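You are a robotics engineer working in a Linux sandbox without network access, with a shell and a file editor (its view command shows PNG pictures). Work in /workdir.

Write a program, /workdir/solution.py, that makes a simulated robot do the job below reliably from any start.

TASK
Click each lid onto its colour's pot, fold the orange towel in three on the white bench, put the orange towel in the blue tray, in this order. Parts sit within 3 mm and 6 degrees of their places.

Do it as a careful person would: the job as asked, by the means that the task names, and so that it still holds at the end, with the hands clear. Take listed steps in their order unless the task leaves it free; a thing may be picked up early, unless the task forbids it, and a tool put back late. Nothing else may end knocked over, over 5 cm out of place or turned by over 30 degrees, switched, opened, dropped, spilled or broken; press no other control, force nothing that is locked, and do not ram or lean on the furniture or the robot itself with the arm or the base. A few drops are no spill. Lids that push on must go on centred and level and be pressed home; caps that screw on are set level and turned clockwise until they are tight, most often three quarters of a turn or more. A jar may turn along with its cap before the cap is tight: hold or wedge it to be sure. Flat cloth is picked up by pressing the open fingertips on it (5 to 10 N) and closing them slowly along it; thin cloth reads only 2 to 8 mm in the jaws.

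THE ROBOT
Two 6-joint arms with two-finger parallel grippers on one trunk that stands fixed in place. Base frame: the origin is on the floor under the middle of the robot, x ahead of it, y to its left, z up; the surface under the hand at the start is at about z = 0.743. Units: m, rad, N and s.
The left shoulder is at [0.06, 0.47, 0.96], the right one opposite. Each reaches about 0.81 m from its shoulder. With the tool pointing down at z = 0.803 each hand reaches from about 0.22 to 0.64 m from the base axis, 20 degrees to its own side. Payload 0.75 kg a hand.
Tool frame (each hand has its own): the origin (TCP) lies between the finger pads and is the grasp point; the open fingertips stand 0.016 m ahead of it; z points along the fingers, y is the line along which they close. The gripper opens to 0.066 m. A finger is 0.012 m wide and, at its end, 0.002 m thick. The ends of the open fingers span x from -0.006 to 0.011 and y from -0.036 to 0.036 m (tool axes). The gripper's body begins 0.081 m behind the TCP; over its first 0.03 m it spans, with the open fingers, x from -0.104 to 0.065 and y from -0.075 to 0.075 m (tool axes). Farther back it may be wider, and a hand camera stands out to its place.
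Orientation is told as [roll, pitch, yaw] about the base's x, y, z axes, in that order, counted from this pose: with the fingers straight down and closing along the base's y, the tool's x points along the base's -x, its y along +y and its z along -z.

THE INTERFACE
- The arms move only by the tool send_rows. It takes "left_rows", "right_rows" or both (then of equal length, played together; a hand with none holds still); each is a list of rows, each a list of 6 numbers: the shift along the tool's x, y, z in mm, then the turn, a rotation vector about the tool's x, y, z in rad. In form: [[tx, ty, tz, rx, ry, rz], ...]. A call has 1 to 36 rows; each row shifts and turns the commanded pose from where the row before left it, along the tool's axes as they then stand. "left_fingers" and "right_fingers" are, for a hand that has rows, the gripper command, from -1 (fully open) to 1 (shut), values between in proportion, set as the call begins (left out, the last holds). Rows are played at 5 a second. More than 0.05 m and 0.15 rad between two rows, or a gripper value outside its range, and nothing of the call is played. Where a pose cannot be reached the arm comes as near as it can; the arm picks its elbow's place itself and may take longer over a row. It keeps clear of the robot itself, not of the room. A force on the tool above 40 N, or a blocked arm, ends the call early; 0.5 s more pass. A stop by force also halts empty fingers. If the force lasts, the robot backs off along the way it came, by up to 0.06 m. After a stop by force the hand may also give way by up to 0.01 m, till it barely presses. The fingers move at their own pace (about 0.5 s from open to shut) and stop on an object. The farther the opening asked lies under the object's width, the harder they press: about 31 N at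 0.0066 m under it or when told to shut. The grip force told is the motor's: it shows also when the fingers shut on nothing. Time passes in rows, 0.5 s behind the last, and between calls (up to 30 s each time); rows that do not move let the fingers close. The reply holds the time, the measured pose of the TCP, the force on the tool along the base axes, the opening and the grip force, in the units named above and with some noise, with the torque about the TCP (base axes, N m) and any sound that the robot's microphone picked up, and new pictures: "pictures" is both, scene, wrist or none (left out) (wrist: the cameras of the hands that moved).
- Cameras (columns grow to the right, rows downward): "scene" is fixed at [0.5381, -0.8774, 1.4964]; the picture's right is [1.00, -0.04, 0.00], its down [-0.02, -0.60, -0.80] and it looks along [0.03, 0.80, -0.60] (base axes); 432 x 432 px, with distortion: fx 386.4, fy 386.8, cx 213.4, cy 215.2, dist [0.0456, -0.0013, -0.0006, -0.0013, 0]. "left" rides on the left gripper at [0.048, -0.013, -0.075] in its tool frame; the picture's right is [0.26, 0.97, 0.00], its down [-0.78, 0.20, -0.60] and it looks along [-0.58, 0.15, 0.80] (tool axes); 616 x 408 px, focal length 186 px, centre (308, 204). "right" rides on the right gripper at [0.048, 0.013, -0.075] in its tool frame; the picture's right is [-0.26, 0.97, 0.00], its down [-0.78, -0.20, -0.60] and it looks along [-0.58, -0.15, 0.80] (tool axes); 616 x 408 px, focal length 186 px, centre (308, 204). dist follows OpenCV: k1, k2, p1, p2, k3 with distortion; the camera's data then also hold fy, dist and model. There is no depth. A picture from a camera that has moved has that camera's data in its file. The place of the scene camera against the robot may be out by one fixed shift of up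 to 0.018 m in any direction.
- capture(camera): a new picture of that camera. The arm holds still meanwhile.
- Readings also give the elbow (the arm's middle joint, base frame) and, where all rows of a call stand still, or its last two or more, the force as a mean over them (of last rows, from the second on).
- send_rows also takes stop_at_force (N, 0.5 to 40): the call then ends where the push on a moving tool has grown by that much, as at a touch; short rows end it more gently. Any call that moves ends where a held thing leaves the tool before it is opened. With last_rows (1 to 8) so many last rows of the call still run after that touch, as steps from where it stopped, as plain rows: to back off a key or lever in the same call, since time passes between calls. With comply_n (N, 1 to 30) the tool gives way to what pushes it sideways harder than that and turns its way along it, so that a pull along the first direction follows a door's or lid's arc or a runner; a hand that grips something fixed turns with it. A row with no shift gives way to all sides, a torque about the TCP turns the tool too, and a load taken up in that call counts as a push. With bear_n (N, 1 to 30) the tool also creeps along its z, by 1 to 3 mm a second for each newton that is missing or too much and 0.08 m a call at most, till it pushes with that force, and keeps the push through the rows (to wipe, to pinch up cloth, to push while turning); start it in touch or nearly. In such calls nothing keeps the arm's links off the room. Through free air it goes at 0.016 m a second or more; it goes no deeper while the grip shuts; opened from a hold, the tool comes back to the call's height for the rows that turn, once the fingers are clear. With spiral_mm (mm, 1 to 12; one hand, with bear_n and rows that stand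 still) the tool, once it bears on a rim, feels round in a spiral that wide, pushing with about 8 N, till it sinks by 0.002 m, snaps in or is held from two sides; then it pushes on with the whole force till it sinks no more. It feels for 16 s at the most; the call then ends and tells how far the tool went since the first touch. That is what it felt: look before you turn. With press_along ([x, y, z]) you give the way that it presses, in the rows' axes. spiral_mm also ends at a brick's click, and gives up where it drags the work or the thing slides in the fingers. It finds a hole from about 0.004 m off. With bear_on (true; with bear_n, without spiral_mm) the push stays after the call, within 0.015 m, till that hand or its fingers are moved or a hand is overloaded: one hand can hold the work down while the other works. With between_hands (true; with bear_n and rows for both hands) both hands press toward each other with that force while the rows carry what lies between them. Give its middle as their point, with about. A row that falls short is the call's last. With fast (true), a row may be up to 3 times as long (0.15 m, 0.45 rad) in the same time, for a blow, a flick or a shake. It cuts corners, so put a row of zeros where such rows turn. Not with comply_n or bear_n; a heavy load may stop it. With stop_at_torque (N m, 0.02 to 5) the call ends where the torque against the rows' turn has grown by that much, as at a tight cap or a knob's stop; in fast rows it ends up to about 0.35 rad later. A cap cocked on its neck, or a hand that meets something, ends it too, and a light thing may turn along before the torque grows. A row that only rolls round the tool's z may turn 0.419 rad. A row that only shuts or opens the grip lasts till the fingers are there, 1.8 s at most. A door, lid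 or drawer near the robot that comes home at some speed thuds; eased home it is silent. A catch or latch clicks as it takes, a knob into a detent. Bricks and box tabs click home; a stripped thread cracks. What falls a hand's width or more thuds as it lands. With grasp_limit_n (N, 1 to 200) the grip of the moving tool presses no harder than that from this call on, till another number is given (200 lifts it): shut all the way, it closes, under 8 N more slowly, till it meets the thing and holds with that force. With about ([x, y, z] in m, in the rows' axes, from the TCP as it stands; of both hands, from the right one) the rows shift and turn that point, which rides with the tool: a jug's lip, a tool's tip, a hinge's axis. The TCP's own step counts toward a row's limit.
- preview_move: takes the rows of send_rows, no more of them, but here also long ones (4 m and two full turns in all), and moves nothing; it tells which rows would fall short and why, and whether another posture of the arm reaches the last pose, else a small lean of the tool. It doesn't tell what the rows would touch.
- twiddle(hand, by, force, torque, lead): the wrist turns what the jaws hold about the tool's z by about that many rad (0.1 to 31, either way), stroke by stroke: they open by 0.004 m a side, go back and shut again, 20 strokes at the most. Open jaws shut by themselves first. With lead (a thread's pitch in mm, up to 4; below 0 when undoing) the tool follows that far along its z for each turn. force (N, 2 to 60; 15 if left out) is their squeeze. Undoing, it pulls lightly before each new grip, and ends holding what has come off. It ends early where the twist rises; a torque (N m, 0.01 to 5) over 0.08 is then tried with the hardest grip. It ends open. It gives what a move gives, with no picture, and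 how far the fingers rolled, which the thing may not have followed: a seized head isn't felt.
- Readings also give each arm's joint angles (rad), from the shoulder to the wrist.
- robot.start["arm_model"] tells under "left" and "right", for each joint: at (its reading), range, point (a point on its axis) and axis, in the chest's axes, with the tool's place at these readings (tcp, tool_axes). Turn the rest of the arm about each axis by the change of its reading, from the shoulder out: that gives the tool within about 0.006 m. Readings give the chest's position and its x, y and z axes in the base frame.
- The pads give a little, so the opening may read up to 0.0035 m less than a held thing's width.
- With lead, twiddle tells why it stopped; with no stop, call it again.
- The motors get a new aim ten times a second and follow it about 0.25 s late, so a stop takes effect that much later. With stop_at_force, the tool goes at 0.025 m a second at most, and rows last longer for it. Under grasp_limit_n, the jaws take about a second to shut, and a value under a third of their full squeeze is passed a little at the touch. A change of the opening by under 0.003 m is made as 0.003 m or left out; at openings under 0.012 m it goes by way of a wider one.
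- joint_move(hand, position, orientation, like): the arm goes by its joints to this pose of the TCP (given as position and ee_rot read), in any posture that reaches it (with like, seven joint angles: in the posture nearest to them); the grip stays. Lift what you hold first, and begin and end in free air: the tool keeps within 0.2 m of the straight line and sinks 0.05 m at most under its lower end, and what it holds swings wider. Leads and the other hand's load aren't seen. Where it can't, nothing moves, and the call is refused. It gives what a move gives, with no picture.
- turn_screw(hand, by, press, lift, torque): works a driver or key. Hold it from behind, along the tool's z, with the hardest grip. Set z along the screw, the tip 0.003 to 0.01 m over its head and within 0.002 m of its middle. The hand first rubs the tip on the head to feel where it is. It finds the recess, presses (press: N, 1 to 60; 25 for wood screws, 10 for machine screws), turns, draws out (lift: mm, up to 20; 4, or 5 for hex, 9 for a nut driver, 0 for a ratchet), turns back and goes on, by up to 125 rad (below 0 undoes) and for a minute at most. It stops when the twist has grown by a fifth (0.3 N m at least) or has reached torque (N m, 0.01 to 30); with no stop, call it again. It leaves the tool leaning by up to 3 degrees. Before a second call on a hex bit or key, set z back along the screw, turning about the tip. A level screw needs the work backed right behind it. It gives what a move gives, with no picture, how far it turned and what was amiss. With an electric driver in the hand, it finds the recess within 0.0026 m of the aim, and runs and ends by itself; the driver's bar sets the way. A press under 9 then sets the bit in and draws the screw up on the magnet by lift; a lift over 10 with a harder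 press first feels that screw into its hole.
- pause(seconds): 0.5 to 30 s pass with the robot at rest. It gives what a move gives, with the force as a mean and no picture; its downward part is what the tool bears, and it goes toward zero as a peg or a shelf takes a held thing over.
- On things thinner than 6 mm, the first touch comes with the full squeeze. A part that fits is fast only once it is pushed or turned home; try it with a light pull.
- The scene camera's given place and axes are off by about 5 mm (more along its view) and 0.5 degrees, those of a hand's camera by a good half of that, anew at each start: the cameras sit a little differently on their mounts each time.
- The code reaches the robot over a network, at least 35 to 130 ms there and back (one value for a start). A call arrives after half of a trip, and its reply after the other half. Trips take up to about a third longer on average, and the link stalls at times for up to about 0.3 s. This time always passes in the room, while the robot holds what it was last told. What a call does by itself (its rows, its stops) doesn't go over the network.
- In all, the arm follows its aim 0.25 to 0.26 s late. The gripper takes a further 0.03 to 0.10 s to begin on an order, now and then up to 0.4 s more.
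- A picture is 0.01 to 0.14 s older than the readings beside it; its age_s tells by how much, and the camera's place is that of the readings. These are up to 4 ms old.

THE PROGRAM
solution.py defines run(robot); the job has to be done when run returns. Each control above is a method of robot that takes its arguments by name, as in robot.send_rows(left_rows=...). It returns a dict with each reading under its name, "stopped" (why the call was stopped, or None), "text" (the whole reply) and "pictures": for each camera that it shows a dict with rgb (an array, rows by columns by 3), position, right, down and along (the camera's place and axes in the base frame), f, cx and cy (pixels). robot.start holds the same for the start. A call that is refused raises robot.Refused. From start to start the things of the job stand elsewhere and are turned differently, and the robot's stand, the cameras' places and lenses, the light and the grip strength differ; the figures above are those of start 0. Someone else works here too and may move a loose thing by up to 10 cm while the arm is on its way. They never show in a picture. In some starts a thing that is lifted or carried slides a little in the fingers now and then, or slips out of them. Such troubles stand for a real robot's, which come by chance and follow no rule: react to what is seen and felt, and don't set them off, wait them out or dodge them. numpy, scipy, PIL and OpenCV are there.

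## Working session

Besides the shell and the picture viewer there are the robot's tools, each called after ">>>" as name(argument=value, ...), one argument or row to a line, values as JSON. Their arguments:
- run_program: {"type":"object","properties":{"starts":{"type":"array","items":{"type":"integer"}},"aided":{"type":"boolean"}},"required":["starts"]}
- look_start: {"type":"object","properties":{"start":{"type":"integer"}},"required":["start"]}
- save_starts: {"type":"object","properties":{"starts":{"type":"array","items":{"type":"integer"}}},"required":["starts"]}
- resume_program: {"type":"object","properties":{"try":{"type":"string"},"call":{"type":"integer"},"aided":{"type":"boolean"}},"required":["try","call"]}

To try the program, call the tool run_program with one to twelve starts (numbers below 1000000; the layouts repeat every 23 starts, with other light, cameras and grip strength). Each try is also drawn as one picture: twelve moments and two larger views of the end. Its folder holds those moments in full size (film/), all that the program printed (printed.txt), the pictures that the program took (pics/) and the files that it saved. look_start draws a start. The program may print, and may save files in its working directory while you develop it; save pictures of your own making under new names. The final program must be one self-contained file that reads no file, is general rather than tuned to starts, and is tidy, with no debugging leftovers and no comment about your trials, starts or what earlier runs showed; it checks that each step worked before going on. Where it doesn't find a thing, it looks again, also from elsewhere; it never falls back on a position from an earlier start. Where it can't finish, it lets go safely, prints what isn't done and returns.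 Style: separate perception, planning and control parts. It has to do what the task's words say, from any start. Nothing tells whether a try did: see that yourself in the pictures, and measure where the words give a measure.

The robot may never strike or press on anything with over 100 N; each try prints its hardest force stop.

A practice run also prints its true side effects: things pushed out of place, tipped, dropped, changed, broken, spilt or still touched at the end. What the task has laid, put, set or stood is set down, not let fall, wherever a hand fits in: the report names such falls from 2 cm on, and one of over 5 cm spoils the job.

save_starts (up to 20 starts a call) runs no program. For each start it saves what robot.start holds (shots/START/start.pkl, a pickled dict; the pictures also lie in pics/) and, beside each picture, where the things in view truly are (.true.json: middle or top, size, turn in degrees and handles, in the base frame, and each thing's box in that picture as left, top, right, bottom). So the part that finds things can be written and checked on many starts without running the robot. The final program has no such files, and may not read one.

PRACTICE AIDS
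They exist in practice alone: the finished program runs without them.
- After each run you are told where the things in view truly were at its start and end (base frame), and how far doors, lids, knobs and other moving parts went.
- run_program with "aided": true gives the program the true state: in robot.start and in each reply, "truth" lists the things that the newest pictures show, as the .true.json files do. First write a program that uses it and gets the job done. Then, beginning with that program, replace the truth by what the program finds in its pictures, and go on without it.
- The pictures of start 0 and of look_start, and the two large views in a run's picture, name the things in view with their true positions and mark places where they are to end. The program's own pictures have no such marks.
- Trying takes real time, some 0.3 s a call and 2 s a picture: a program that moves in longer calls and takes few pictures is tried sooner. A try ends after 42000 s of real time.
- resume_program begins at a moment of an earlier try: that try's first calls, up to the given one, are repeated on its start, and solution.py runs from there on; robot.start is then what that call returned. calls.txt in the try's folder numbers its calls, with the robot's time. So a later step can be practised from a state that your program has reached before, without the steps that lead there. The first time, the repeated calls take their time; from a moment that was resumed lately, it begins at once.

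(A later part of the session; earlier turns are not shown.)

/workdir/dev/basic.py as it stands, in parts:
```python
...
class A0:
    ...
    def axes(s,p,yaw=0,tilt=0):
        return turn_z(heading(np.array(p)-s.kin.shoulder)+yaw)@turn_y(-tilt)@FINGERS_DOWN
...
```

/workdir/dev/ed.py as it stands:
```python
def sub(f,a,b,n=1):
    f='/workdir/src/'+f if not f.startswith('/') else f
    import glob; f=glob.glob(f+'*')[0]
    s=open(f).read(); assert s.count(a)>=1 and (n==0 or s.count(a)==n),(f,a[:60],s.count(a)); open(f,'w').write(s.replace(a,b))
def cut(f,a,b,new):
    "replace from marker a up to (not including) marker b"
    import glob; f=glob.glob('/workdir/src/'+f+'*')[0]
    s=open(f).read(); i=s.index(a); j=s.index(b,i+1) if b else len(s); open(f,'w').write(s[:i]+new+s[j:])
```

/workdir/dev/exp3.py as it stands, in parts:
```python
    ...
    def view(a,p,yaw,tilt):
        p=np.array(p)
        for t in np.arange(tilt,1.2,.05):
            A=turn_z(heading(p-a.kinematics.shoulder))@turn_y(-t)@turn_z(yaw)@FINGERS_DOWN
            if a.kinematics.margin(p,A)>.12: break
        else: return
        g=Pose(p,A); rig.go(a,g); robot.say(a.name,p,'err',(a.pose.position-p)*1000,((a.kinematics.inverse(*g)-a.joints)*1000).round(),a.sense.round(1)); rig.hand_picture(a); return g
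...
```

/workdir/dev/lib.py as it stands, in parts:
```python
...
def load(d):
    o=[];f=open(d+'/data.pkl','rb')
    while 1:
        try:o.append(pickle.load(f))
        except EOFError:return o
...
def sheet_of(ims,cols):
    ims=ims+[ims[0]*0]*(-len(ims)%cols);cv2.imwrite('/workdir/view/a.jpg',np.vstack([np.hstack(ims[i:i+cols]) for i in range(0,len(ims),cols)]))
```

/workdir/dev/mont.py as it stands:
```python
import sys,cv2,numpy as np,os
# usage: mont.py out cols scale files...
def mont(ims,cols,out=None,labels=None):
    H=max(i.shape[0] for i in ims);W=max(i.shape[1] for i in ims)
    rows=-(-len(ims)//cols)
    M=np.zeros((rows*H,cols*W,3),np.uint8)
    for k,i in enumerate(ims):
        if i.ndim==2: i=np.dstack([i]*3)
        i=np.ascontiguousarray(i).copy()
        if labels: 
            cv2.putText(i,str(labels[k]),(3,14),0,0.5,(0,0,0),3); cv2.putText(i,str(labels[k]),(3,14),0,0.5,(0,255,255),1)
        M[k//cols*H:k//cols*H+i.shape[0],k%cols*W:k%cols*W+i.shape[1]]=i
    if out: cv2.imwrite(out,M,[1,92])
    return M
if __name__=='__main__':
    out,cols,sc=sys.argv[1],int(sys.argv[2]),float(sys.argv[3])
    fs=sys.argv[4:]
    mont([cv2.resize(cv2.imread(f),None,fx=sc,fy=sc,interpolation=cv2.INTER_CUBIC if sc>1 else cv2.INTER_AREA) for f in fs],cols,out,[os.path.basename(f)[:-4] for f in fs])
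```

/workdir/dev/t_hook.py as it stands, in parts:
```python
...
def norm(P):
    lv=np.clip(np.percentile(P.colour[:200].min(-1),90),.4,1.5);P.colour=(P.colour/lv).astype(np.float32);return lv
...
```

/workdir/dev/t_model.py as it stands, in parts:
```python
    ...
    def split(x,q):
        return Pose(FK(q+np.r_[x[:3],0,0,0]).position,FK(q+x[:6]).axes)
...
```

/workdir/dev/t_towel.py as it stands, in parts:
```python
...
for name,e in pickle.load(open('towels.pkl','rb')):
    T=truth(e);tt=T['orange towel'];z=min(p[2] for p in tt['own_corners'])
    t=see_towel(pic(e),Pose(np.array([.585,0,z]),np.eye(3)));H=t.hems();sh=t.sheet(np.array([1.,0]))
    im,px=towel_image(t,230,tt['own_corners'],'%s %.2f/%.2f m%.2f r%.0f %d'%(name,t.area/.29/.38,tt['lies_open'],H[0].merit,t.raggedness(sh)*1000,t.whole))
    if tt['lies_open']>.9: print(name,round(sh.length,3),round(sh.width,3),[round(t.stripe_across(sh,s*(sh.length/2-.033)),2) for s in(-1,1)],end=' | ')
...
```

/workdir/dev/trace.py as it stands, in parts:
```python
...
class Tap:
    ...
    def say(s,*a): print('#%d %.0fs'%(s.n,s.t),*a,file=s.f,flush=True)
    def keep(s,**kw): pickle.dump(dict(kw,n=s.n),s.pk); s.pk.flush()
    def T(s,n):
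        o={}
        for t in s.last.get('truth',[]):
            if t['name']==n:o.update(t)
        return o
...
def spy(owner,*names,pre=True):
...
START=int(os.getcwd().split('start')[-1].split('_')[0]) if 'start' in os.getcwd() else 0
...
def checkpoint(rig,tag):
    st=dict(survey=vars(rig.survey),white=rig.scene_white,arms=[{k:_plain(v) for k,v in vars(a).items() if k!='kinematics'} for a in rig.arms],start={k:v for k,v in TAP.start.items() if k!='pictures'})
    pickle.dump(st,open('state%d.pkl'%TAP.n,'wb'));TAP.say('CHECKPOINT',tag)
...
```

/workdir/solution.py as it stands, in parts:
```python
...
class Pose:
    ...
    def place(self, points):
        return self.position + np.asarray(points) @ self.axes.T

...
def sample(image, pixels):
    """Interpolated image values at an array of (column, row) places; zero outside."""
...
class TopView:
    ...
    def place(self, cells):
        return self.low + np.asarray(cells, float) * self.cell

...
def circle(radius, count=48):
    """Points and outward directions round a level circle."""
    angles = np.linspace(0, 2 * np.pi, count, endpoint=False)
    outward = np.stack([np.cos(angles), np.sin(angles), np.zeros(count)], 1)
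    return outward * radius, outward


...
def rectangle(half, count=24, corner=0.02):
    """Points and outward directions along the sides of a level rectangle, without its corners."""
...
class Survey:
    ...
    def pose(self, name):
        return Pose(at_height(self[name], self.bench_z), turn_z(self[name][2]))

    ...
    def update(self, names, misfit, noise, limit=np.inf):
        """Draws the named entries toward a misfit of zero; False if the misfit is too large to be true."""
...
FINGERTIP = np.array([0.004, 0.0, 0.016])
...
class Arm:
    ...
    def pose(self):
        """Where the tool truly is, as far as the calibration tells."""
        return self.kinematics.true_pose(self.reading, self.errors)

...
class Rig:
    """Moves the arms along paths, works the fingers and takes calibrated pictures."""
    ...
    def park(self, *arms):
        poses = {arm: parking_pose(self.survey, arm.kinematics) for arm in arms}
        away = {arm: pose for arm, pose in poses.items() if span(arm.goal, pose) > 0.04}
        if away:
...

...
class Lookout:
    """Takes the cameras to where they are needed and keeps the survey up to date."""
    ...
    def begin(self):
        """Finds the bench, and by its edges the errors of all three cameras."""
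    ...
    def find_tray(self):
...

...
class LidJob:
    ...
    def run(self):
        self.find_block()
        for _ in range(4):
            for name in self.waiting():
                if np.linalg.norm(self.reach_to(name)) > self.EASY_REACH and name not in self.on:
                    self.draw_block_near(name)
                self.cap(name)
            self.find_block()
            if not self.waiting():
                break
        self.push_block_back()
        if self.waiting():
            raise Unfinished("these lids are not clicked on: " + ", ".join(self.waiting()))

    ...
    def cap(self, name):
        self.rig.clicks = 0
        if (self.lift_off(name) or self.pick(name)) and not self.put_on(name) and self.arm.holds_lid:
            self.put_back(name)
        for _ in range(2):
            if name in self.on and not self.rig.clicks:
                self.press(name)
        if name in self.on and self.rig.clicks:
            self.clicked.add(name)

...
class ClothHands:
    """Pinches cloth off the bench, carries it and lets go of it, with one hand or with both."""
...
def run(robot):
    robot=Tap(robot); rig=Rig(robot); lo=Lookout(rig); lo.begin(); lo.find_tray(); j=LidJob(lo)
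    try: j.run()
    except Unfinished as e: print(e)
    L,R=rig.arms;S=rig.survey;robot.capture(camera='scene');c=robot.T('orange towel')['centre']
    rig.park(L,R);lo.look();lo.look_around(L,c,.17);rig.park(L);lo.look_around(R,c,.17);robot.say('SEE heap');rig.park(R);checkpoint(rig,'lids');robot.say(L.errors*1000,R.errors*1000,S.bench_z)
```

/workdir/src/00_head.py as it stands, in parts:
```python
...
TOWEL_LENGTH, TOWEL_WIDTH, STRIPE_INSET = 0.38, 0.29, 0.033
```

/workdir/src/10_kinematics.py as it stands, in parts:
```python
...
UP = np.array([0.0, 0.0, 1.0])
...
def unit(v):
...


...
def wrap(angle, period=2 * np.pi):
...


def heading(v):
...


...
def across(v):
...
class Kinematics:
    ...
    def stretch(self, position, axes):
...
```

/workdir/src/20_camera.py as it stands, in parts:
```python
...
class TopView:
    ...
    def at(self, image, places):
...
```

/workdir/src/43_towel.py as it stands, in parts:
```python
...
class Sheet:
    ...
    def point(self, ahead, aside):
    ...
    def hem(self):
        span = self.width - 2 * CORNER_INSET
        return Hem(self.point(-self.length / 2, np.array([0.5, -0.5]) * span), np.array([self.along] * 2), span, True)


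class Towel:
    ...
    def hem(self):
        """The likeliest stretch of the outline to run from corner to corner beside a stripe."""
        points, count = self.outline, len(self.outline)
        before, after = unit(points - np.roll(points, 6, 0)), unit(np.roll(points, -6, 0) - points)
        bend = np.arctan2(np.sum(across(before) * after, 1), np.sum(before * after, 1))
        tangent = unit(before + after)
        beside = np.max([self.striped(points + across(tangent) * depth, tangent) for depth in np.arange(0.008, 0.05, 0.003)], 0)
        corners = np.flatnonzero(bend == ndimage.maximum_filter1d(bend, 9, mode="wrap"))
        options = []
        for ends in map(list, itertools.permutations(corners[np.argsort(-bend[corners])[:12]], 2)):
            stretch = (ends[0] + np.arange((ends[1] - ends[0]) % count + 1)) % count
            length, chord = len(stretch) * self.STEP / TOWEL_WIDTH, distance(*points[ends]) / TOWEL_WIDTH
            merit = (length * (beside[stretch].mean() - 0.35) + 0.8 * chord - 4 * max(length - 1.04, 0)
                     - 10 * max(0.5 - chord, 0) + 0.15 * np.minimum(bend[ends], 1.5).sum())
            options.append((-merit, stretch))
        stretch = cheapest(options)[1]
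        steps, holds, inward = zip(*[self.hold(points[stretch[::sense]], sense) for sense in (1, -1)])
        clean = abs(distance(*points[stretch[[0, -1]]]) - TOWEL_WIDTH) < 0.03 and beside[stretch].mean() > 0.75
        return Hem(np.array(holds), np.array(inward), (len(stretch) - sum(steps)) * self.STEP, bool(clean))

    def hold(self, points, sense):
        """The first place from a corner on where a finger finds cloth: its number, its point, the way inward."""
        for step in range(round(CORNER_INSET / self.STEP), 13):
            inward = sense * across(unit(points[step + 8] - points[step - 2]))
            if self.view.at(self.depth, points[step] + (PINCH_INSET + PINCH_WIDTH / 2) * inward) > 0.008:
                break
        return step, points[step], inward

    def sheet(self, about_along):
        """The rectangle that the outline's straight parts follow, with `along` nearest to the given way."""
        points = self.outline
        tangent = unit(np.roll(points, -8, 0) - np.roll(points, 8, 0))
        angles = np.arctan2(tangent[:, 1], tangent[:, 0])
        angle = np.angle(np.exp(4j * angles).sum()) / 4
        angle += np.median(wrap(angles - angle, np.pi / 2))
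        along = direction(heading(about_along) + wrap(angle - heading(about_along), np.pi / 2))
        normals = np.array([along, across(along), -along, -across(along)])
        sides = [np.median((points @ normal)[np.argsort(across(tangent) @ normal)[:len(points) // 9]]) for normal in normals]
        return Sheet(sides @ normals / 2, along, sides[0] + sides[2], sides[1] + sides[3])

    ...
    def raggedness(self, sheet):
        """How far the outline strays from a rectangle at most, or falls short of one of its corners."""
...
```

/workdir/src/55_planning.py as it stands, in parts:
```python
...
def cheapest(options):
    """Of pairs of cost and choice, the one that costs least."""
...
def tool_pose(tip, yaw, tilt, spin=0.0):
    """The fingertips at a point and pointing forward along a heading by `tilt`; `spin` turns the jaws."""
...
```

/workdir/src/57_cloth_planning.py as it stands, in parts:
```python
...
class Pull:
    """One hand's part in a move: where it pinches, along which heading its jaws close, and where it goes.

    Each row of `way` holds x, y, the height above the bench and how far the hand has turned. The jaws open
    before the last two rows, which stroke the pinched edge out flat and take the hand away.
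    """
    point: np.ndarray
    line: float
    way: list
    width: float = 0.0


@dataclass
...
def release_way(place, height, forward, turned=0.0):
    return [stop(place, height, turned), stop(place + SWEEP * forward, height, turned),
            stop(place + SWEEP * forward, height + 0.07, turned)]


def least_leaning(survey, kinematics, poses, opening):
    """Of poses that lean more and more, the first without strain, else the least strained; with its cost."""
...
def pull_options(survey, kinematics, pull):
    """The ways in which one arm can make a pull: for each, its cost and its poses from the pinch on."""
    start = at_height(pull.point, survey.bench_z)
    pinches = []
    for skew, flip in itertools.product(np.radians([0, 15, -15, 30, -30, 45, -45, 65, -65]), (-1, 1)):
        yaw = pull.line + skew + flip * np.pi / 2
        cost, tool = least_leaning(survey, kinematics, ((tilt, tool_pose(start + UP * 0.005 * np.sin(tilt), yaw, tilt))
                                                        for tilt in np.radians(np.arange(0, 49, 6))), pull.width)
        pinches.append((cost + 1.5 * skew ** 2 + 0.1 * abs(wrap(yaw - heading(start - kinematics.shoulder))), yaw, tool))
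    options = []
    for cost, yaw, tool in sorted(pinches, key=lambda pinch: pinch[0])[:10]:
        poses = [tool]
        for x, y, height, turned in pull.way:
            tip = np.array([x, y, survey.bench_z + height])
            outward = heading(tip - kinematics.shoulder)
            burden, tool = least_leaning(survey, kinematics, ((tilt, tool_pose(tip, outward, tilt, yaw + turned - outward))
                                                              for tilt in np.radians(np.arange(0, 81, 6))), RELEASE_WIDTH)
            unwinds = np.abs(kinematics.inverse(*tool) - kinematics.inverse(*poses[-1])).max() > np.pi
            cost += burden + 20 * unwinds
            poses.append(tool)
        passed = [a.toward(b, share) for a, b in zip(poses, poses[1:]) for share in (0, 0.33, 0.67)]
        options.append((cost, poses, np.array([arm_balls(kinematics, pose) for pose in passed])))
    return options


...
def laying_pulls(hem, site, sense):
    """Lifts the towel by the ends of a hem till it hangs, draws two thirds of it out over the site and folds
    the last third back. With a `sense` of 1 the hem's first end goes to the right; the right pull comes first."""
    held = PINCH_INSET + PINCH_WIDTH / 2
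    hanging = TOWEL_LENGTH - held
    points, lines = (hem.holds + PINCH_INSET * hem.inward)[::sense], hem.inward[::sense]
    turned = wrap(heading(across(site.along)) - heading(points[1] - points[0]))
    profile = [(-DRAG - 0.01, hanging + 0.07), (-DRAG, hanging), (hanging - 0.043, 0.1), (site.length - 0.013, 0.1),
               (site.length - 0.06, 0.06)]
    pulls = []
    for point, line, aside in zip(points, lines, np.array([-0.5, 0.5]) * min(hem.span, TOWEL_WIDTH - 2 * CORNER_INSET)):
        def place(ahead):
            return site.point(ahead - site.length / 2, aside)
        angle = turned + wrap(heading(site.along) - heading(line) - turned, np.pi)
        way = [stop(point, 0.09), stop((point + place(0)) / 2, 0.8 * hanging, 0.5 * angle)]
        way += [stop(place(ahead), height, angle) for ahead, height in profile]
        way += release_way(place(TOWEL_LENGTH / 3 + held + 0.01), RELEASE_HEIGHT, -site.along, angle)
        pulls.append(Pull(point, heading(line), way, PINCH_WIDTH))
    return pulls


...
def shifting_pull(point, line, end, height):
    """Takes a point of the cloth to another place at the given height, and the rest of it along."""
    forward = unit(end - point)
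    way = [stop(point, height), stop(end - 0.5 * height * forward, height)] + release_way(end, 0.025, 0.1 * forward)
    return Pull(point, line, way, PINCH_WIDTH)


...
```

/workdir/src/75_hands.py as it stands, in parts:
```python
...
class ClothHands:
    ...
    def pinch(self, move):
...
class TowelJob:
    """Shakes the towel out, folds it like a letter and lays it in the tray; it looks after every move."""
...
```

```bash
cd /workdir/dev && python - <<'E'
from ed import *
cut('43','        stretch = cheapest(options)[1]','    def sheet(','''        stretch = cheapest(options)[1]
        ends, inset = stretch[[0, -1]], round(CORNER_INSET / self.STEP)
        chord, span = points[ends[1]] - points[ends[0]], len(stretch) * self.STEP - 2 * CORNER_INSET
        inward = across(unit([chord, chord]))
        holds = points[stretch[[inset, -1 - inset]]] + PINCH_INSET * inward
        if (abs(np.linalg.norm(chord) - TOWEL_WIDTH) < 0.03 and beside[stretch].mean() > 0.75
                and self.view.at(self.depth, holds + PINCH_WIDTH / 2 * inward).min() > 0.006):
            return Hem(holds, inward, span, True)
        return Hem(points[ends] + CORNER_INSET * across(tangent[ends]), across(tangent[ends]), span, False)

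''')
sub('43','self.point(-self.length / 2, np','self.point(PINCH_INSET - self.length / 2, np')
sub('57','(hem.holds + PINCH_INSET * hem.inward)[::sense]','hem.holds[::sense]')
sub('57','angle = turned + wrap(heading(site.along) - heading(line) - turned, np.pi)\n        way','way')
sub('57','0.5 * angle','0.5 * turned');sub('57',', angle)',', turned)',2)
sub('57','Pull(point, heading(line), way, PINCH_WIDTH)','Pull(point, heading(line), way, PINCH_WIDTH, hem.clean)')
sub('57','Pull(point, line, way, PINCH_WIDTH)','Pull(point, line, way, PINCH_WIDTH, False)')
sub('57','    width: float = 0.0\n','    width: float\n    neat: bool = True\n')
cut('57','    pinches = []','            unwinds','''    pinches = []
    for yaw, least_tilt in itertools.product(pull.line + np.radians(np.arange(0, 360, 15)), (0, 24)):
        skew, off = wrap(yaw - pull.line - np.pi / 2, np.pi), wrap(yaw - heading(start - kinematics.shoulder))
        tilts = np.radians(np.arange(least_tilt, 81, 6))
        cost, tool = least_leaning(survey, kinematics, ((tilt, tool_pose(start + UP * 0.005 * np.sin(tilt), yaw, tilt))
                                                        for tilt in tilts[tilts < 0.85]), pull.width)
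        pinches.append((cost + (3.0 if pull.neat else 0.6) * skew ** 2 + 0.1 * abs(off), yaw, tilts, tool))
    options = []
    for cost, yaw, tilts, tool in sorted(pinches, key=lambda pinch: pinch[0])[:16]:
        poses = [tool]
        for x, y, height, turned in pull.way:
            tip = np.array([x, y, survey.bench_z + height])
            outward = heading(tip - kinematics.shoulder)
            burden, tool = least_leaning(survey, kinematics, ((tilt, tool_pose(tip, outward, tilt, yaw + turned - outward))
                                                              for tilt in tilts), RELEASE_WIDTH)
''')
E
python t_plan.py
```

```text
10 [ 0.386 -0.02 ] span 0.22 heap 0.4 shifted 0.3 ideal 0.4 stow 0.2 r[0,0,0,0,0,6,0,0,0,0,0] l[0,0,0,0,0,18,6,0,0,0,0] r[0,0,12,30,0,0,0,0,0,0,0] 4.0s
12 [0.471 0.001] span 0.18 heap 41.0 shifted 1.9 ideal 0.7 stow 0.3 r[0,0,0,12,0,30,18,6,0,0,0] l[0,0,0,6,0,36,24,12,0,0,0] r[0,0,30,48,0,0,0,0,0,6,12] 4.2s
15 [0.396 0.047] span 0.21 heap 0.6 shifted 0.4 ideal 0.4 stow 0.3 3.9s
19 [0.407 0.07 ] span 0.22 heap 0.8 shifted 0.4 ideal 0.5 stow 0.3 3.9s
22 [0.357 0.264] span 0.17 heap 32.5 shifted 18.8 ideal 5.6 stow 0.3 r[24,18,36,54,42,60,48,42,36,30,30] l[0,0,0,0,0,0,0,0,0,0,0] l[0,0,0,0,6,54,54,0,0,0,0] 4.5s
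4 [0.4   0.009] span 0.23 heap 1.0 shifted 0.6 ideal 0.4 stow 0.2 3.9s
5 [0.377 0.02 ] span 0.19 heap 0.7 shifted 0.4 ideal 0.9 stow 0.2 3.8s
7 [ 0.408 -0.004] span 0.17 heap 15.5 shifted 1.3 ideal 0.4 stow 0.2 3.9s
0 [0.381 0.114] span 0.23 heap 0.9 shifted 1.0 ideal 0.6 stow 0.4 3.7s
4 [0.4   0.009] span 0.22 heap 1.3 shifted 0.9 ideal 0.4 stow 0.2 3.8s
7 [ 0.408 -0.004] span 0.18 heap 15.9 shifted 1.2 ideal 0.4 stow 0.2 3.9s
10 [ 0.386 -0.02 ] span 0.22 heap 0.5 shifted 0.3 ideal 0.4 stow 0.2 3.9s
13 [0.398 0.087] span 0.20 heap 0.9 shifted 0.5 ideal 0.5 stow 0.3 3.9s
14 [0.372 0.016] span 0.22 heap 0.3 shifted 0.2 ideal 1.4 stow 0.2 3.8s
18 [0.422 0.032] span 0.22 heap 3.6 shifted 0.5 ideal 0.5 stow 0.3 3.9s
21 [0.388 0.008] span 0.20 heap 0.7 shifted 0.5 ideal 0.4 stow 0.2 3.7s
```

```bash
cd /workdir/dev && cat > towel_trace.py <<'E'
OP={'op':'start','par':{}}
_find=TowelJob.find
def find(s):
    t=_find(s);T=TAP.T('orange towel');z=s.survey.bench_z;u=s.survey.pose('bench').axes[:2,0];sh=t.sheet(u)
    if s.folds==2 and sh.length>sh.width: sh=t.sheet(across(u))
    C=np.array(T['own_corners']) if T else np.zeros((0,3))
    loc=np.c_[(C[:,:2]-sh.centre)@np.c_[sh.along,across(sh.along)],C[:,2]-z]
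    TAP.say('SEE',OP['op'],OP['par'],'folds',s.folds,'%dx%d r%d'%(sh.length*1000,sh.width*1000,t.raggedness(sh)*1000),'whole',t.whole,T.get('lies_open'),'top',T and round((T['top_z']-z)*1000),str((loc*1000).round().astype(int).tolist()).replace(' ',''))
    TAP.keep(kind='towel',cam='',op=OP['op'],par=dict(OP['par']),folds=s.folds,colour=(np.clip(t.view.colour*200,0,255)).astype(np.uint8),low=t.view.low,cell=t.view.cell,outline=t.outline,centre=t.centre,sheet=vars(sh),rag=t.raggedness(sh),C=C,loc=loc,T=T,z=z,u=u,tray=s.survey['tray'].copy())
    OP.update(op='none',par={});TAP.pause(seconds=.5);checkpoint(s.rig,'folds%d'%s.folds);return t
TowelJob.find=find
_pinch=ClothHands.pinch
def pinch(s,m):
    TAP.keep(kind='pinch',cam='',tools=[tuple(p[0]) for p in m.paths.values()],width=m.width)
    ok=_pinch(s,m);OP['par']['held']=[round(a.opening*1000,1) for a in m.paths] if ok else 0
    TAP.say('PINCH',ok,[(a.name[0],a.opening,round(np.degrees(np.arccos(min(1,-p[0].axes[2,2]))))) for a,p in m.paths.items()]);return ok
ClothHands.pinch=pinch
_lg=ClothHands.let_go
def let_go(s,w):
    TAP.say('LETGO',[(a.name[0],a.opening,round((a.tip[2]-s.rig.survey.bench_z)*1000),a.force.round().tolist()) for a in w]);return _lg(s,w)
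ClothHands.let_go=let_go
spy(ClothHands,'carry',pre=False);spy(LidJob,'draw_block_near','push_block_back','put_back');spy(Rig,'unflip')
RNG=np.random.default_rng(START);VARY={}
for _n in('lay','shift','fold','stow'):
    def _g(s,*a,_f=getattr(TowelJob,_n),_n=_n):
        OP['op']=_n
        for k,v in VARY.get(_n,{}).items(): globals()[k]=OP['par'][k]=float(RNG.choice(v))
        if _n=='lay': OP['par']['clean']=a[0].hem().clean
        return _f(s,*a)
    setattr(TowelJob,_n,_g)
E
cat > exp10.py <<'E'
_v=dict(PINCH_WIDTH=[.046,.052,.06],PINCH_INSET=[0,.004,.01],RELEASE_HEIGHT=[.007,.012],SWEEP=[.025,.05])
VARY.update(lay=_v,fold=_v,stow=dict(STOW_INSET=[.003,.012,.022],RELEASE_HEIGHT=[.012],SWEEP=[.04]))
def run(robot):
    robot=Tap(robot); rig=Rig(robot); lo=Lookout(rig); lo.begin(); lo.find_tray()
    for J in (LidJob,TowelJob):
        J.MOVES=10
        try: J(lo).run()
        except Unfinished as e: print(e)
    rig.park(*rig.arms)
E
cat > tw.py <<'E'
"tw.py run cell cols [starts]: top views of every towel look"
from lib import *
run,size,cols=sys.argv[1],int(sys.argv[2]),int(sys.argv[3]);ims=[];sel=[a for a in sys.argv[4:] if a.isdigit()];ops=[a for a in sys.argv[4:] if not a.isdigit()]
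for d in sorted(glob.glob('../runs/%s_start*'%run),key=lambda d:int(d.split('start')[1].split('_')[0])):
    s=d.split('start')[1].split('_')[0]
    if sel and s not in sel: continue
    for e in load(d):
        if e['kind']=='towel':
            half=.2 if not ops else .17;k=size/2/half;c=e['centre'];g=(np.stack(np.meshgrid(*[np.arange(size)]*2),-1)/k+c-half-e['low'])/e['cell']
            im=np.ascontiguousarray(sample(e['colour'],g)[...,::-1]);px=lambda p:tuple(((np.asarray(p)[:2]-c+half)*k).round().astype(int).tolist())
            for p in e['C']: cv2.circle(im,px(p),1,(255,0,0),-1)
            cv2.rectangle(im,(0,0),(size,11),(0,0,0),-1);sh=e['sheet']
            cv2.putText(im,'%s#%d %s %dx%d r%d'%(s,e['n'],e['op'][:2],sh['length']*1000,sh['width']*1000,e['rag']*1000),(1,9),0,.33,(0,255,255) if e['op']=='start' else (255,255,255))
            if not ops or e['op'] in ops: ims.append(im)
        if e['kind']=='pinch' and not ops:
            for t in e['tools']: cv2.line(im,*[px(Pose(*t).place(FINGERTIP+[0,y*e['width']/2,0])) for y in(-1,1)],(0,150,0))
sheet_of(ims,cols)
E
cd .. && cat src/*.py dev/trace.py dev/towel_trace.py dev/exp10.py > solution.py && python -c "import solution"
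```

```text
(no output)
```

>>> run_program(
  starts=[0,2,4,5,7,9,10,12,14,18,19,21],
  aided=true,
)

```text
start 0: the program ran to its end; ended at 467 s after 253 calls; force stops 0; side effects: none; picture: runs/018_start0/film.png
truly, at the start (base frame, m): paint pot block middle [0.593, 0.523, 0.77], turned -75.0 degrees; purple pot lid middle [0.416, 0.462, 0.751], turned -50.0 degrees; green pot lid middle [0.327, 0.465, 0.751], turned -26.0 degrees; yellow pot lid middle [0.294, 0.317, 0.751], turned -70.0 degrees; red pot lid middle [0.44, 0.262, 0.751], turned -49.0 degrees; blue pot lid middle [0.326, 0.645, 0.751], turned -100.0 degrees; orange towel middle [0.41, 0.078, 0.764], its own corners [[0.346, 0.13, 0.744], [0.428, 0.164, 0.769], [0.502, 0.103, 0.744], [0.349, -0.019, 0.744]], 22% lying open; white bench top [0.574, 0.157, 0.743], turned -89.0 degrees; blue tray top [0.46, -0.215, 0.747], turned -89.0 degrees; blue tray middle [0.46, -0.215, 0.76], turned -89.0 degrees
truly, at the end (base frame, m): paint pot block middle [0.596, 0.523, 0.77], turned -74.0 degrees; purple pot lid middle [0.634, 0.59, 0.792], turned -37.0 degrees; green pot lid middle [0.664, 0.485, 0.792], turned -25.0 degrees; yellow pot lid middle [0.528, 0.561, 0.792], turned -25.0 degrees; red pot lid middle [0.558, 0.455, 0.792], turned -21.0 degrees; blue pot lid middle [0.596, 0.523, 0.792], turned -124.0 degrees; orange towel middle [0.385, 0.145, 0.75], its own corners [[0.22, 0.04, 0.746], [0.332, 0.31, 0.744], [0.409, 0.25, 0.754], [0.407, 0.002, 0.771]], 51% lying open; white bench top [0.574, 0.157, 0.743], turned -89.0 degrees; blue tray top [0.46, -0.215, 0.747], turned -89.0 degrees; blue tray middle [0.46, -0.215, 0.76], turned -89.0 degrees
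the towel is neither folded nor in the tray

start 2: the program ran to its end; ended at 458 s after 241 calls; force stops 0; side effects: none; picture: runs/018_start2/film.png
truly, at the start (base frame, m): paint pot block middle [0.54, 0.273, 0.77], turned -91.0 degrees; purple pot lid middle [0.508, 0.126, 0.751], turned -103.0 degrees; green pot lid middle [0.362, 0.265, 0.751], turned 30.0 degrees; yellow pot lid middle [0.417, 0.475, 0.751], turned 159.0 degrees; red pot lid middle [0.33, 0.155, 0.751], turned 84.0 degrees; blue pot lid middle [0.35, 0.382, 0.751], turned 164.0 degrees; orange towel middle [0.487, -0.022, 0.76], its own corners [[0.399, 0.019, 0.744], [0.537, 0.068, 0.744], [0.558, 0.0, 0.744], [0.423, -0.143, 0.745]], 27% lying open; white bench top [0.572, 0.022, 0.743], turned -94.0 degrees; blue tray top [0.426, -0.339, 0.747], turned -94.0 degrees; blue tray middle [0.426, -0.339, 0.761], turned -94.0 degrees
truly, at the end (base frame, m): paint pot block middle [0.54, 0.273, 0.77], turned -91.0 degrees; purple pot lid middle [0.596, 0.328, 0.792], turned -81.0 degrees; green pot lid middle [0.595, 0.218, 0.792], turned 36.0 degrees; yellow pot lid middle [0.486, 0.329, 0.792], turned 141.0 degrees; red pot lid middle [0.485, 0.219, 0.792], turned 98.0 degrees; blue pot lid middle [0.54, 0.273, 0.792], turned 172.0 degrees; orange towel middle [0.355, 0.005, 0.746], its own corners [[0.224, -0.156, 0.751], [0.22, 0.129, 0.714], [0.383, 0.153, 0.747], [0.399, -0.104, 0.751]], 61% lying open; white bench top [0.572, 0.022, 0.743], turned -94.0 degrees; blue tray top [0.426, -0.339, 0.747], turned -94.0 degrees; blue tray middle [0.426, -0.339, 0.761], turned -94.0 degrees
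the towel is neither folded nor in the tray

start 4: the program ran to its end; ended at 641 s after 324 calls; force stops 0; side effects: none; picture: runs/018_start4/film.png
truly, at the start (base frame, m): paint pot block middle [0.74, 0.383, 0.768], turned 101.0 degrees; purple pot lid middle [0.364, 0.132, 0.749], turned 177.0 degrees; green pot lid middle [0.468, 0.438, 0.749], turned -175.0 degrees; yellow pot lid middle [0.578, 0.199, 0.749], turned -101.0 degrees; red pot lid middle [0.462, 0.213, 0.749], turned -174.0 degrees; blue pot lid middle [0.475, 0.345, 0.749], turned -57.0 degrees; orange towel middle [0.525, -0.005, 0.761], its own corners [[0.447, 0.044, 0.742], [0.526, 0.08, 0.77], [0.601, 0.005, 0.742], [0.458, -0.093, 0.753]], 25% lying open; white bench top [0.595, 0.03, 0.741], turned -94.0 degrees; blue tray top [0.451, -0.331, 0.745], turned -94.0 degrees; blue tray middle [0.451, -0.331, 0.759], turned -94.0 degrees
truly, at the end (base frame, m): paint pot block middle [0.752, 0.387, 0.768], turned 104.0 degrees; purple pot lid middle [0.712, 0.32, 0.79], turned -117.0 degrees; green pot lid middle [0.685, 0.427, 0.79], turned -171.0 degrees; yellow pot lid middle [0.819, 0.347, 0.79], turned -82.0 degrees; red pot lid middle [0.792, 0.454, 0.79], turned -140.0 degrees; blue pot lid middle [0.752, 0.387, 0.79], turned -46.0 degrees; orange towel middle [0.437, -0.034, 0.757], its own corners [[0.447, -0.103, 0.742], [0.414, 0.119, 0.742], [0.489, -0.1, 0.742], [0.374, -0.086, 0.742]], 27% lying open; white bench top [0.595, 0.03, 0.741], turned -94.0 degrees; blue tray top [0.451, -0.331, 0.745], turned -94.0 degrees; blue tray middle [0.451, -0.331, 0.759], turned -94.0 degrees
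the towel is neither folded nor in the tray

start 5: the program ran to its end; ended at 440 s after 239 calls; force stops 0; side effects: none; picture: runs/018_start5/film.png
truly, at the start (base frame, m): paint pot block middle [0.616, 0.425, 0.771], turned 161.0 degrees; purple pot lid middle [0.556, 0.174, 0.752], turned 98.0 degrees; green pot lid middle [0.42, 0.333, 0.752], turned 150.0 degrees; yellow pot lid middle [0.309, 0.142, 0.752], turned -116.0 degrees; red pot lid middle [0.433, 0.142, 0.752], turned 125.0 degrees; blue pot lid middle [0.399, 0.439, 0.752], turned 117.0 degrees; orange towel middle [0.412, -0.048, 0.763], its own corners [[0.332, 0.0, 0.745], [0.48, 0.038, 0.745], [0.513, -0.063, 0.745], [0.364, -0.192, 0.745]], 28% lying open; white bench top [0.57, 0.001, 0.744], turned -97.0 degrees; blue tray top [0.407, -0.352, 0.748], turned -97.0 degrees; blue tray middle [0.407, -0.352, 0.761], turned -97.0 degrees
truly, at the end (base frame, m): paint pot block middle [0.616, 0.425, 0.771], turned 161.0 degrees; purple pot lid middle [0.65, 0.355, 0.793], turned 117.0 degrees; green pot lid middle [0.546, 0.391, 0.793], turned 162.0 degrees; yellow pot lid middle [0.686, 0.459, 0.793], turned -63.0 degrees; red pot lid middle [0.582, 0.495, 0.793], turned 170.0 degrees; blue pot lid middle [0.616, 0.425, 0.793], turned 107.0 degrees; orange towel middle [0.366, 0.008, 0.748], its own corners [[0.223, -0.146, 0.753], [0.22, 0.145, 0.741], [0.393, 0.137, 0.767], [0.396, -0.096, 0.768]], 63% lying open; white bench top [0.57, 0.001, 0.744], turned -97.0 degrees; blue tray top [0.407, -0.352, 0.748], turned -97.0 degrees; blue tray middle [0.407, -0.352, 0.761], turned -97.0 degrees
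the towel is neither folded nor in the tray

start 7: the program ran to its end; ended at 504 s after 292 calls; force stops 0; side effects: none; picture: runs/018_start7/film.png
truly, at the start (base frame, m): paint pot block middle [0.717, 0.225, 0.768], turned -129.0 degrees; purple pot lid middle [0.37, 0.071, 0.749], turned 36.0 degrees; green pot lid middle [0.422, 0.55, 0.749], turned 118.0 degrees; yellow pot lid middle [0.544, 0.142, 0.749], turned -178.0 degrees; red pot lid middle [0.529, 0.332, 0.749], turned -169.0 degrees; blue pot lid middle [0.433, 0.431, 0.749], turned -3.0 degrees; orange towel middle [0.559, -0.036, 0.762], its own corners [[0.465, 0.012, 0.747], [0.552, 0.046, 0.769], [0.608, 0.004, 0.742], [0.517, -0.165, 0.742]], 24% lying open; blue tray top [0.441, -0.34, 0.745], turned -97.0 degrees; blue tray middle [0.441, -0.34, 0.758], turned -97.0 degrees
truly, at the end (base frame, m): paint pot block middle [0.714, 0.224, 0.768], turned -138.0 degrees; purple pot lid middle [0.792, 0.219, 0.79], turned 63.0 degrees; green pot lid middle [0.709, 0.146, 0.79], turned 27.0 degrees; yellow pot lid middle [0.719, 0.302, 0.79], turned -166.0 degrees; red pot lid middle [0.636, 0.229, 0.79], turned 171.0 degrees; blue pot lid middle [0.714, 0.224, 0.79], turned -23.0 degrees; orange towel middle [0.453, -0.348, 0.749], its own corners [[0.599, -0.391, 0.752], [0.317, -0.377, 0.747], [0.305, -0.295, 0.752], [0.584, -0.324, 0.772]], 35% lying open; white bench top [0.605, 0.012, 0.741], turned -97.0 degrees; blue tray top [0.441, -0.34, 0.745], turned -97.0 degrees; blue tray middle [0.441, -0.34, 0.758], turned -97.0 degrees

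start 9: the program ran to its end; ended at 592 s after 299 calls; force stops 0; side effects: none; picture: runs/018_start9/film.png
truly, at the start (base frame, m): paint pot block middle [0.591, 0.356, 0.765], turned 152.0 degrees; purple pot lid middle [0.445, 0.219, 0.746], turned -93.0 degrees; green pot lid middle [0.351, 0.441, 0.746], turned -81.0 degrees; yellow pot lid middle [0.369, 0.253, 0.746], turned 21.0 degrees; red pot lid middle [0.532, 0.171, 0.746], turned 166.0 degrees; blue pot lid middle [0.371, 0.123, 0.746], turned -160.0 degrees; orange towel middle [0.491, -0.066, 0.758], its own corners [[0.405, 0.013, 0.745], [0.567, 0.009, 0.739], [0.574, -0.083, 0.739], [0.412, -0.197, 0.74]], 28% lying open; white bench top [0.573, -0.026, 0.738], turned -96.0 degrees; blue tray top [0.415, -0.381, 0.742], turned -96.0 degrees; blue tray middle [0.415, -0.381, 0.756], turned -96.0 degrees
truly, at the end (base frame, m): paint pot block middle [0.595, 0.354, 0.765], turned 153.0 degrees; purple pot lid middle [0.619, 0.28, 0.787], turned -79.0 degrees; green pot lid middle [0.521, 0.33, 0.787], turned -87.0 degrees; yellow pot lid middle [0.669, 0.379, 0.787], turned 46.0 degrees; red pot lid middle [0.571, 0.428, 0.787], turned -166.0 degrees; blue pot lid middle [0.595, 0.354, 0.787], turned -125.0 degrees; orange towel middle [0.455, 0.025, 0.752], its own corners [[0.427, 0.042, 0.739], [0.388, 0.129, 0.756], [0.482, 0.024, 0.74], [0.356, -0.12, 0.752]], 33% lying open; white bench top [0.573, -0.026, 0.738], turned -96.0 degrees; blue tray top [0.415, -0.381, 0.742], turned -96.0 degrees; blue tray middle [0.415, -0.381, 0.756], turned -96.0 degrees
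the towel is neither folded nor in the tray

start 10: the program ran to its end; ended at 617 s after 315 calls; force stops 1, the hardest at 61 N; side effects: none; picture: runs/018_start10/film.png
truly, at the start (base frame, m): paint pot block middle [0.61, 0.273, 0.767], turned -174.0 degrees; purple pot lid middle [0.315, 0.451, 0.748], turned 136.0 degrees; green pot lid middle [0.437, 0.494, 0.748], turned -144.0 degrees; yellow pot lid middle [0.318, 0.134, 0.748], turned -15.0 degrees; red pot lid middle [0.41, 0.238, 0.748], turned 157.0 degrees; blue pot lid middle [0.291, 0.295, 0.748], turned 137.0 degrees; orange towel middle [0.462, -0.019, 0.76], its own corners [[0.37, -0.014, 0.741], [0.481, 0.078, 0.741], [0.536, 0.016, 0.741], [0.443, -0.166, 0.743]], 28% lying open; white bench top [0.571, 0.039, 0.74], turned -92.0 degrees; blue tray top [0.435, -0.326, 0.744], turned -92.0 degrees; blue tray middle [0.435, -0.326, 0.758], turned -92.0 degrees
truly, at the end (base frame, m): paint pot block middle [0.617, 0.271, 0.767], turned -174.0 degrees; purple pot lid middle [0.678, 0.222, 0.789], turned 75.0 degrees; green pot lid middle [0.569, 0.21, 0.789], turned -175.0 degrees; yellow pot lid middle [0.666, 0.331, 0.789], turned 24.0 degrees; red pot lid middle [0.556, 0.319, 0.789], turned 176.0 degrees; blue pot lid middle [0.617, 0.271, 0.789], turned 154.0 degrees; orange towel middle [0.461, -0.004, 0.748], its own corners [[0.394, -0.167, 0.741], [0.576, 0.031, 0.747], [0.407, 0.037, 0.758], [0.443, 0.029, 0.741]], 37% lying open; white bench top [0.571, 0.039, 0.74], turned -92.0 degrees; blue tray top [0.439, -0.336, 0.744], turned -91.0 degrees; blue tray middle [0.439, -0.336, 0.758], turned -91.0 degrees
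the towel is neither folded nor in the tray

start 12: the program ran to its end; ended at 585 s after 290 calls; force stops 1, the hardest at 40 N; side effects: none; picture: runs/018_start12/film.png
truly, at the start (base frame, m): paint pot block middle [0.594, 0.399, 0.775], turned 12.0 degrees; purple pot lid middle [0.427, 0.217, 0.756], turned 35.0 degrees; green pot lid middle [0.416, 0.434, 0.756], turned 65.0 degrees; yellow pot lid middle [0.4, 0.015, 0.756], turned 119.0 degrees; red pot lid middle [0.633, 0.181, 0.756], turned 166.0 degrees; blue pot lid middle [0.428, 0.342, 0.756], turned 90.0 degrees; orange towel middle [0.593, -0.079, 0.769], its own corners [[0.531, -0.017, 0.749], [0.617, 0.007, 0.776], [0.669, -0.109, 0.749], [0.535, -0.177, 0.772]], 23% lying open; white bench top [0.663, -0.021, 0.748], turned -95.0 degrees; blue tray top [0.513, -0.38, 0.752], turned -95.0 degrees; blue tray middle [0.513, -0.38, 0.765], turned -95.0 degrees
truly, at the end (base frame, m): paint pot block middle [0.594, 0.398, 0.775], turned 12.0 degrees; purple pot lid middle [0.529, 0.441, 0.797], turned 69.0 degrees; green pot lid middle [0.637, 0.463, 0.797], turned 70.0 degrees; yellow pot lid middle [0.551, 0.334, 0.797], turned 157.0 degrees; red pot lid middle [0.659, 0.356, 0.797], turned 178.0 degrees; blue pot lid middle [0.594, 0.398, 0.797], turned 101.0 degrees; orange towel middle [0.548, -0.001, 0.762], its own corners [[0.464, -0.129, 0.75], [0.471, -0.045, 0.749], [0.491, 0.153, 0.759], [0.512, 0.07, 0.756]], 30% lying open; white bench top [0.663, -0.021, 0.748], turned -95.0 degrees; blue tray top [0.512, -0.382, 0.752], turned -94.0 degrees; blue tray middle [0.512, -0.382, 0.765], turned -94.0 degrees
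the towel is neither folded nor in the tray

start 14: the program ran to its end; ended at 411 s after 245 calls; force stops 0; side effects: none; picture: runs/018_start14/film.png
truly, at the start (base frame, m): paint pot block middle [0.617, 0.424, 0.757], turned 118.0 degrees; purple pot lid middle [0.427, 0.362, 0.738], turned -164.0 degrees; green pot lid middle [0.313, 0.559, 0.738], turned 63.0 degrees; yellow pot lid middle [0.278, 0.185, 0.738], turned 43.0 degrees; red pot lid middle [0.495, 0.213, 0.738], turned 28.0 degrees; blue pot lid middle [0.33, 0.27, 0.738], turned 6.0 degrees; orange towel middle [0.448, 0.033, 0.749], its own corners [[0.365, 0.039, 0.731], [0.481, 0.131, 0.731], [0.535, 0.06, 0.731], [0.418, -0.109, 0.731]], 28% lying open; white bench top [0.565, 0.056, 0.73], turned -90.0 degrees; blue tray top [0.442, -0.313, 0.734], turned -90.0 degrees; blue tray middle [0.442, -0.313, 0.748], turned -90.0 degrees
truly, at the end (base frame, m): paint pot block middle [0.626, 0.423, 0.757], turned 118.0 degrees; purple pot lid middle [0.603, 0.349, 0.779], turned -160.0 degrees; green pot lid middle [0.551, 0.446, 0.779], turned 43.0 degrees; yellow pot lid middle [0.7, 0.401, 0.779], turned 134.0 degrees; red pot lid middle [0.648, 0.498, 0.779], turned 61.0 degrees; blue pot lid middle [0.626, 0.423, 0.779], turned 36.0 degrees; orange towel middle [0.446, -0.315, 0.739], its own corners [[0.554, -0.369, 0.756], [0.309, -0.336, 0.737], [0.29, -0.261, 0.735], [0.577, -0.262, 0.751]], 36% lying open; white bench top [0.565, 0.056, 0.73], turned -90.0 degrees; blue tray top [0.442, -0.313, 0.734], turned -90.0 degrees; blue tray middle [0.442, -0.313, 0.748], turned -90.0 degrees

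start 18: the program ran to its end; ended at 599 s after 313 calls; force stops 0; side effects: none; picture: runs/018_start18/film.png
truly, at the start (base frame, m): paint pot block middle [0.67, 0.473, 0.773], turned -179.0 degrees; purple pot lid middle [0.464, 0.325, 0.754], turned 98.0 degrees; green pot lid middle [0.66, 0.163, 0.754], turned 22.0 degrees; yellow pot lid middle [0.459, 0.241, 0.754], turned -47.0 degrees; red pot lid middle [0.321, 0.252, 0.754], turned 161.0 degrees; blue pot lid middle [0.419, 0.451, 0.754], turned 166.0 degrees; orange towel middle [0.569, 0.026, 0.765], its own corners [[0.481, 0.084, 0.748], [0.629, 0.106, 0.746], [0.648, 0.028, 0.746], [0.503, -0.104, 0.748]], 28% lying open; blue tray top [0.46, -0.304, 0.75], turned -96.0 degrees; blue tray middle [0.46, -0.304, 0.763], turned -96.0 degrees
truly, at the end (base frame, m): paint pot block middle [0.671, 0.473, 0.773], turned -180.0 degrees; purple pot lid middle [0.726, 0.419, 0.795], turned 158.0 degrees; green pot lid middle [0.616, 0.418, 0.795], turned 16.0 degrees; yellow pot lid middle [0.725, 0.529, 0.795], turned 32.0 degrees; red pot lid middle [0.615, 0.528, 0.795], turned -152.0 degrees; blue pot lid middle [0.671, 0.473, 0.795], turned 169.0 degrees; orange towel middle [0.487, 0.048, 0.752], its own corners [[0.458, 0.192, 0.755], [0.421, -0.079, 0.761], [0.521, -0.074, 0.779], [0.528, 0.182, 0.752]], 34% lying open; white bench top [0.617, 0.052, 0.746], turned -96.0 degrees; blue tray top [0.46, -0.304, 0.75], turned -96.0 degrees; blue tray middle [0.46, -0.304, 0.763], turned -96.0 degrees
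the towel is not in the tray

start 19: the program ran to its end; ended at 663 s after 351 calls; force stops 1, the hardest at 40 N; side effects: none; picture: runs/018_start19/film.png
truly, at the start (base frame, m): paint pot block middle [0.711, 0.432, 0.777], turned 78.0 degrees; purple pot lid middle [0.555, 0.588, 0.758], turned 20.0 degrees; green pot lid middle [0.557, 0.281, 0.758], turned -137.0 degrees; yellow pot lid middle [0.386, 0.393, 0.758], turned -159.0 degrees; red pot lid middle [0.376, 0.521, 0.758], turned 114.0 degrees; blue pot lid middle [0.466, 0.223, 0.758], turned -5.0 degrees; orange towel middle [0.536, 0.088, 0.769], its own corners [[0.435, 0.112, 0.754], [0.56, 0.201, 0.751], [0.63, 0.112, 0.751], [0.525, -0.069, 0.751]], 32% lying open; white bench top [0.603, 0.093, 0.75], turned -95.0 degrees; blue tray top [0.451, -0.265, 0.754], turned -95.0 degrees; blue tray middle [0.451, -0.265, 0.767], turned -95.0 degrees
truly, at the end (base frame, m): paint pot block middle [0.705, 0.432, 0.777], turned 68.0 degrees; purple pot lid middle [0.633, 0.401, 0.799], turned -12.0 degrees; green pot lid middle [0.674, 0.503, 0.799], turned -131.0 degrees; yellow pot lid middle [0.736, 0.36, 0.799], turned -110.0 degrees; red pot lid middle [0.776, 0.462, 0.799], turned 148.0 degrees; blue pot lid middle [0.705, 0.432, 0.799], turned -13.0 degrees; orange towel middle [0.421, 0.045, 0.754], its own corners [[0.287, -0.084, 0.751], [0.285, 0.17, 0.757], [0.44, 0.21, 0.756], [0.416, -0.045, 0.78]], 63% lying open; white bench top [0.603, 0.093, 0.75], turned -95.0 degrees; blue tray top [0.451, -0.265, 0.754], turned -95.0 degrees; blue tray middle [0.451, -0.265, 0.767], turned -95.0 degrees
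the towel is neither folded nor in the tray

start 21: the program ran to its end; ended at 575 s after 313 calls; force stops 1, the hardest at 41 N; side effects: none; picture: runs/018_start21/film.png
truly, at the start (base frame, m): paint pot block middle [0.472, 0.354, 0.774], turned 14.0 degrees; purple pot lid middle [0.289, 0.206, 0.755], turned 35.0 degrees; green pot lid middle [0.395, 0.54, 0.755], turned 0.0 degrees; yellow pot lid middle [0.332, 0.079, 0.755], turned 151.0 degrees; red pot lid middle [0.556, 0.105, 0.755], turned 86.0 degrees; blue pot lid middle [0.303, 0.348, 0.755], turned -86.0 degrees; orange towel middle [0.484, 0.031, 0.766], its own corners [[0.389, 0.053, 0.748], [0.529, 0.119, 0.748], [0.569, 0.04, 0.748], [0.459, -0.105, 0.752]], 28% lying open; white bench top [0.581, 0.003, 0.747], turned -93.0 degrees; blue tray top [0.442, -0.36, 0.751], turned -93.0 degrees; blue tray middle [0.442, -0.36, 0.765], turned -93.0 degrees
truly, at the end (base frame, m): paint pot block middle [0.475, 0.354, 0.774], turned 14.0 degrees; purple pot lid middle [0.408, 0.394, 0.796], turned 72.0 degrees; green pot lid middle [0.514, 0.421, 0.796], turned -91.0 degrees; red pot lid middle [0.541, 0.314, 0.796], turned 106.0 degrees; blue pot lid middle [0.475, 0.354, 0.796], turned -75.0 degrees; orange towel middle [0.344, 0.03, 0.747], its own corners [[0.208, -0.108, 0.711], [0.228, 0.156, 0.711], [0.347, 0.171, 0.761], [0.345, -0.112, 0.751]], 62% lying open; white bench top [0.581, 0.003, 0.747], turned -93.0 degrees; blue tray top [0.442, -0.36, 0.751], turned -93.0 degrees; blue tray middle [0.442, -0.36, 0.765], turned -93.0 degrees
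these lids are not clicked on: yellow
the towel is neither folded nor in the tray
```

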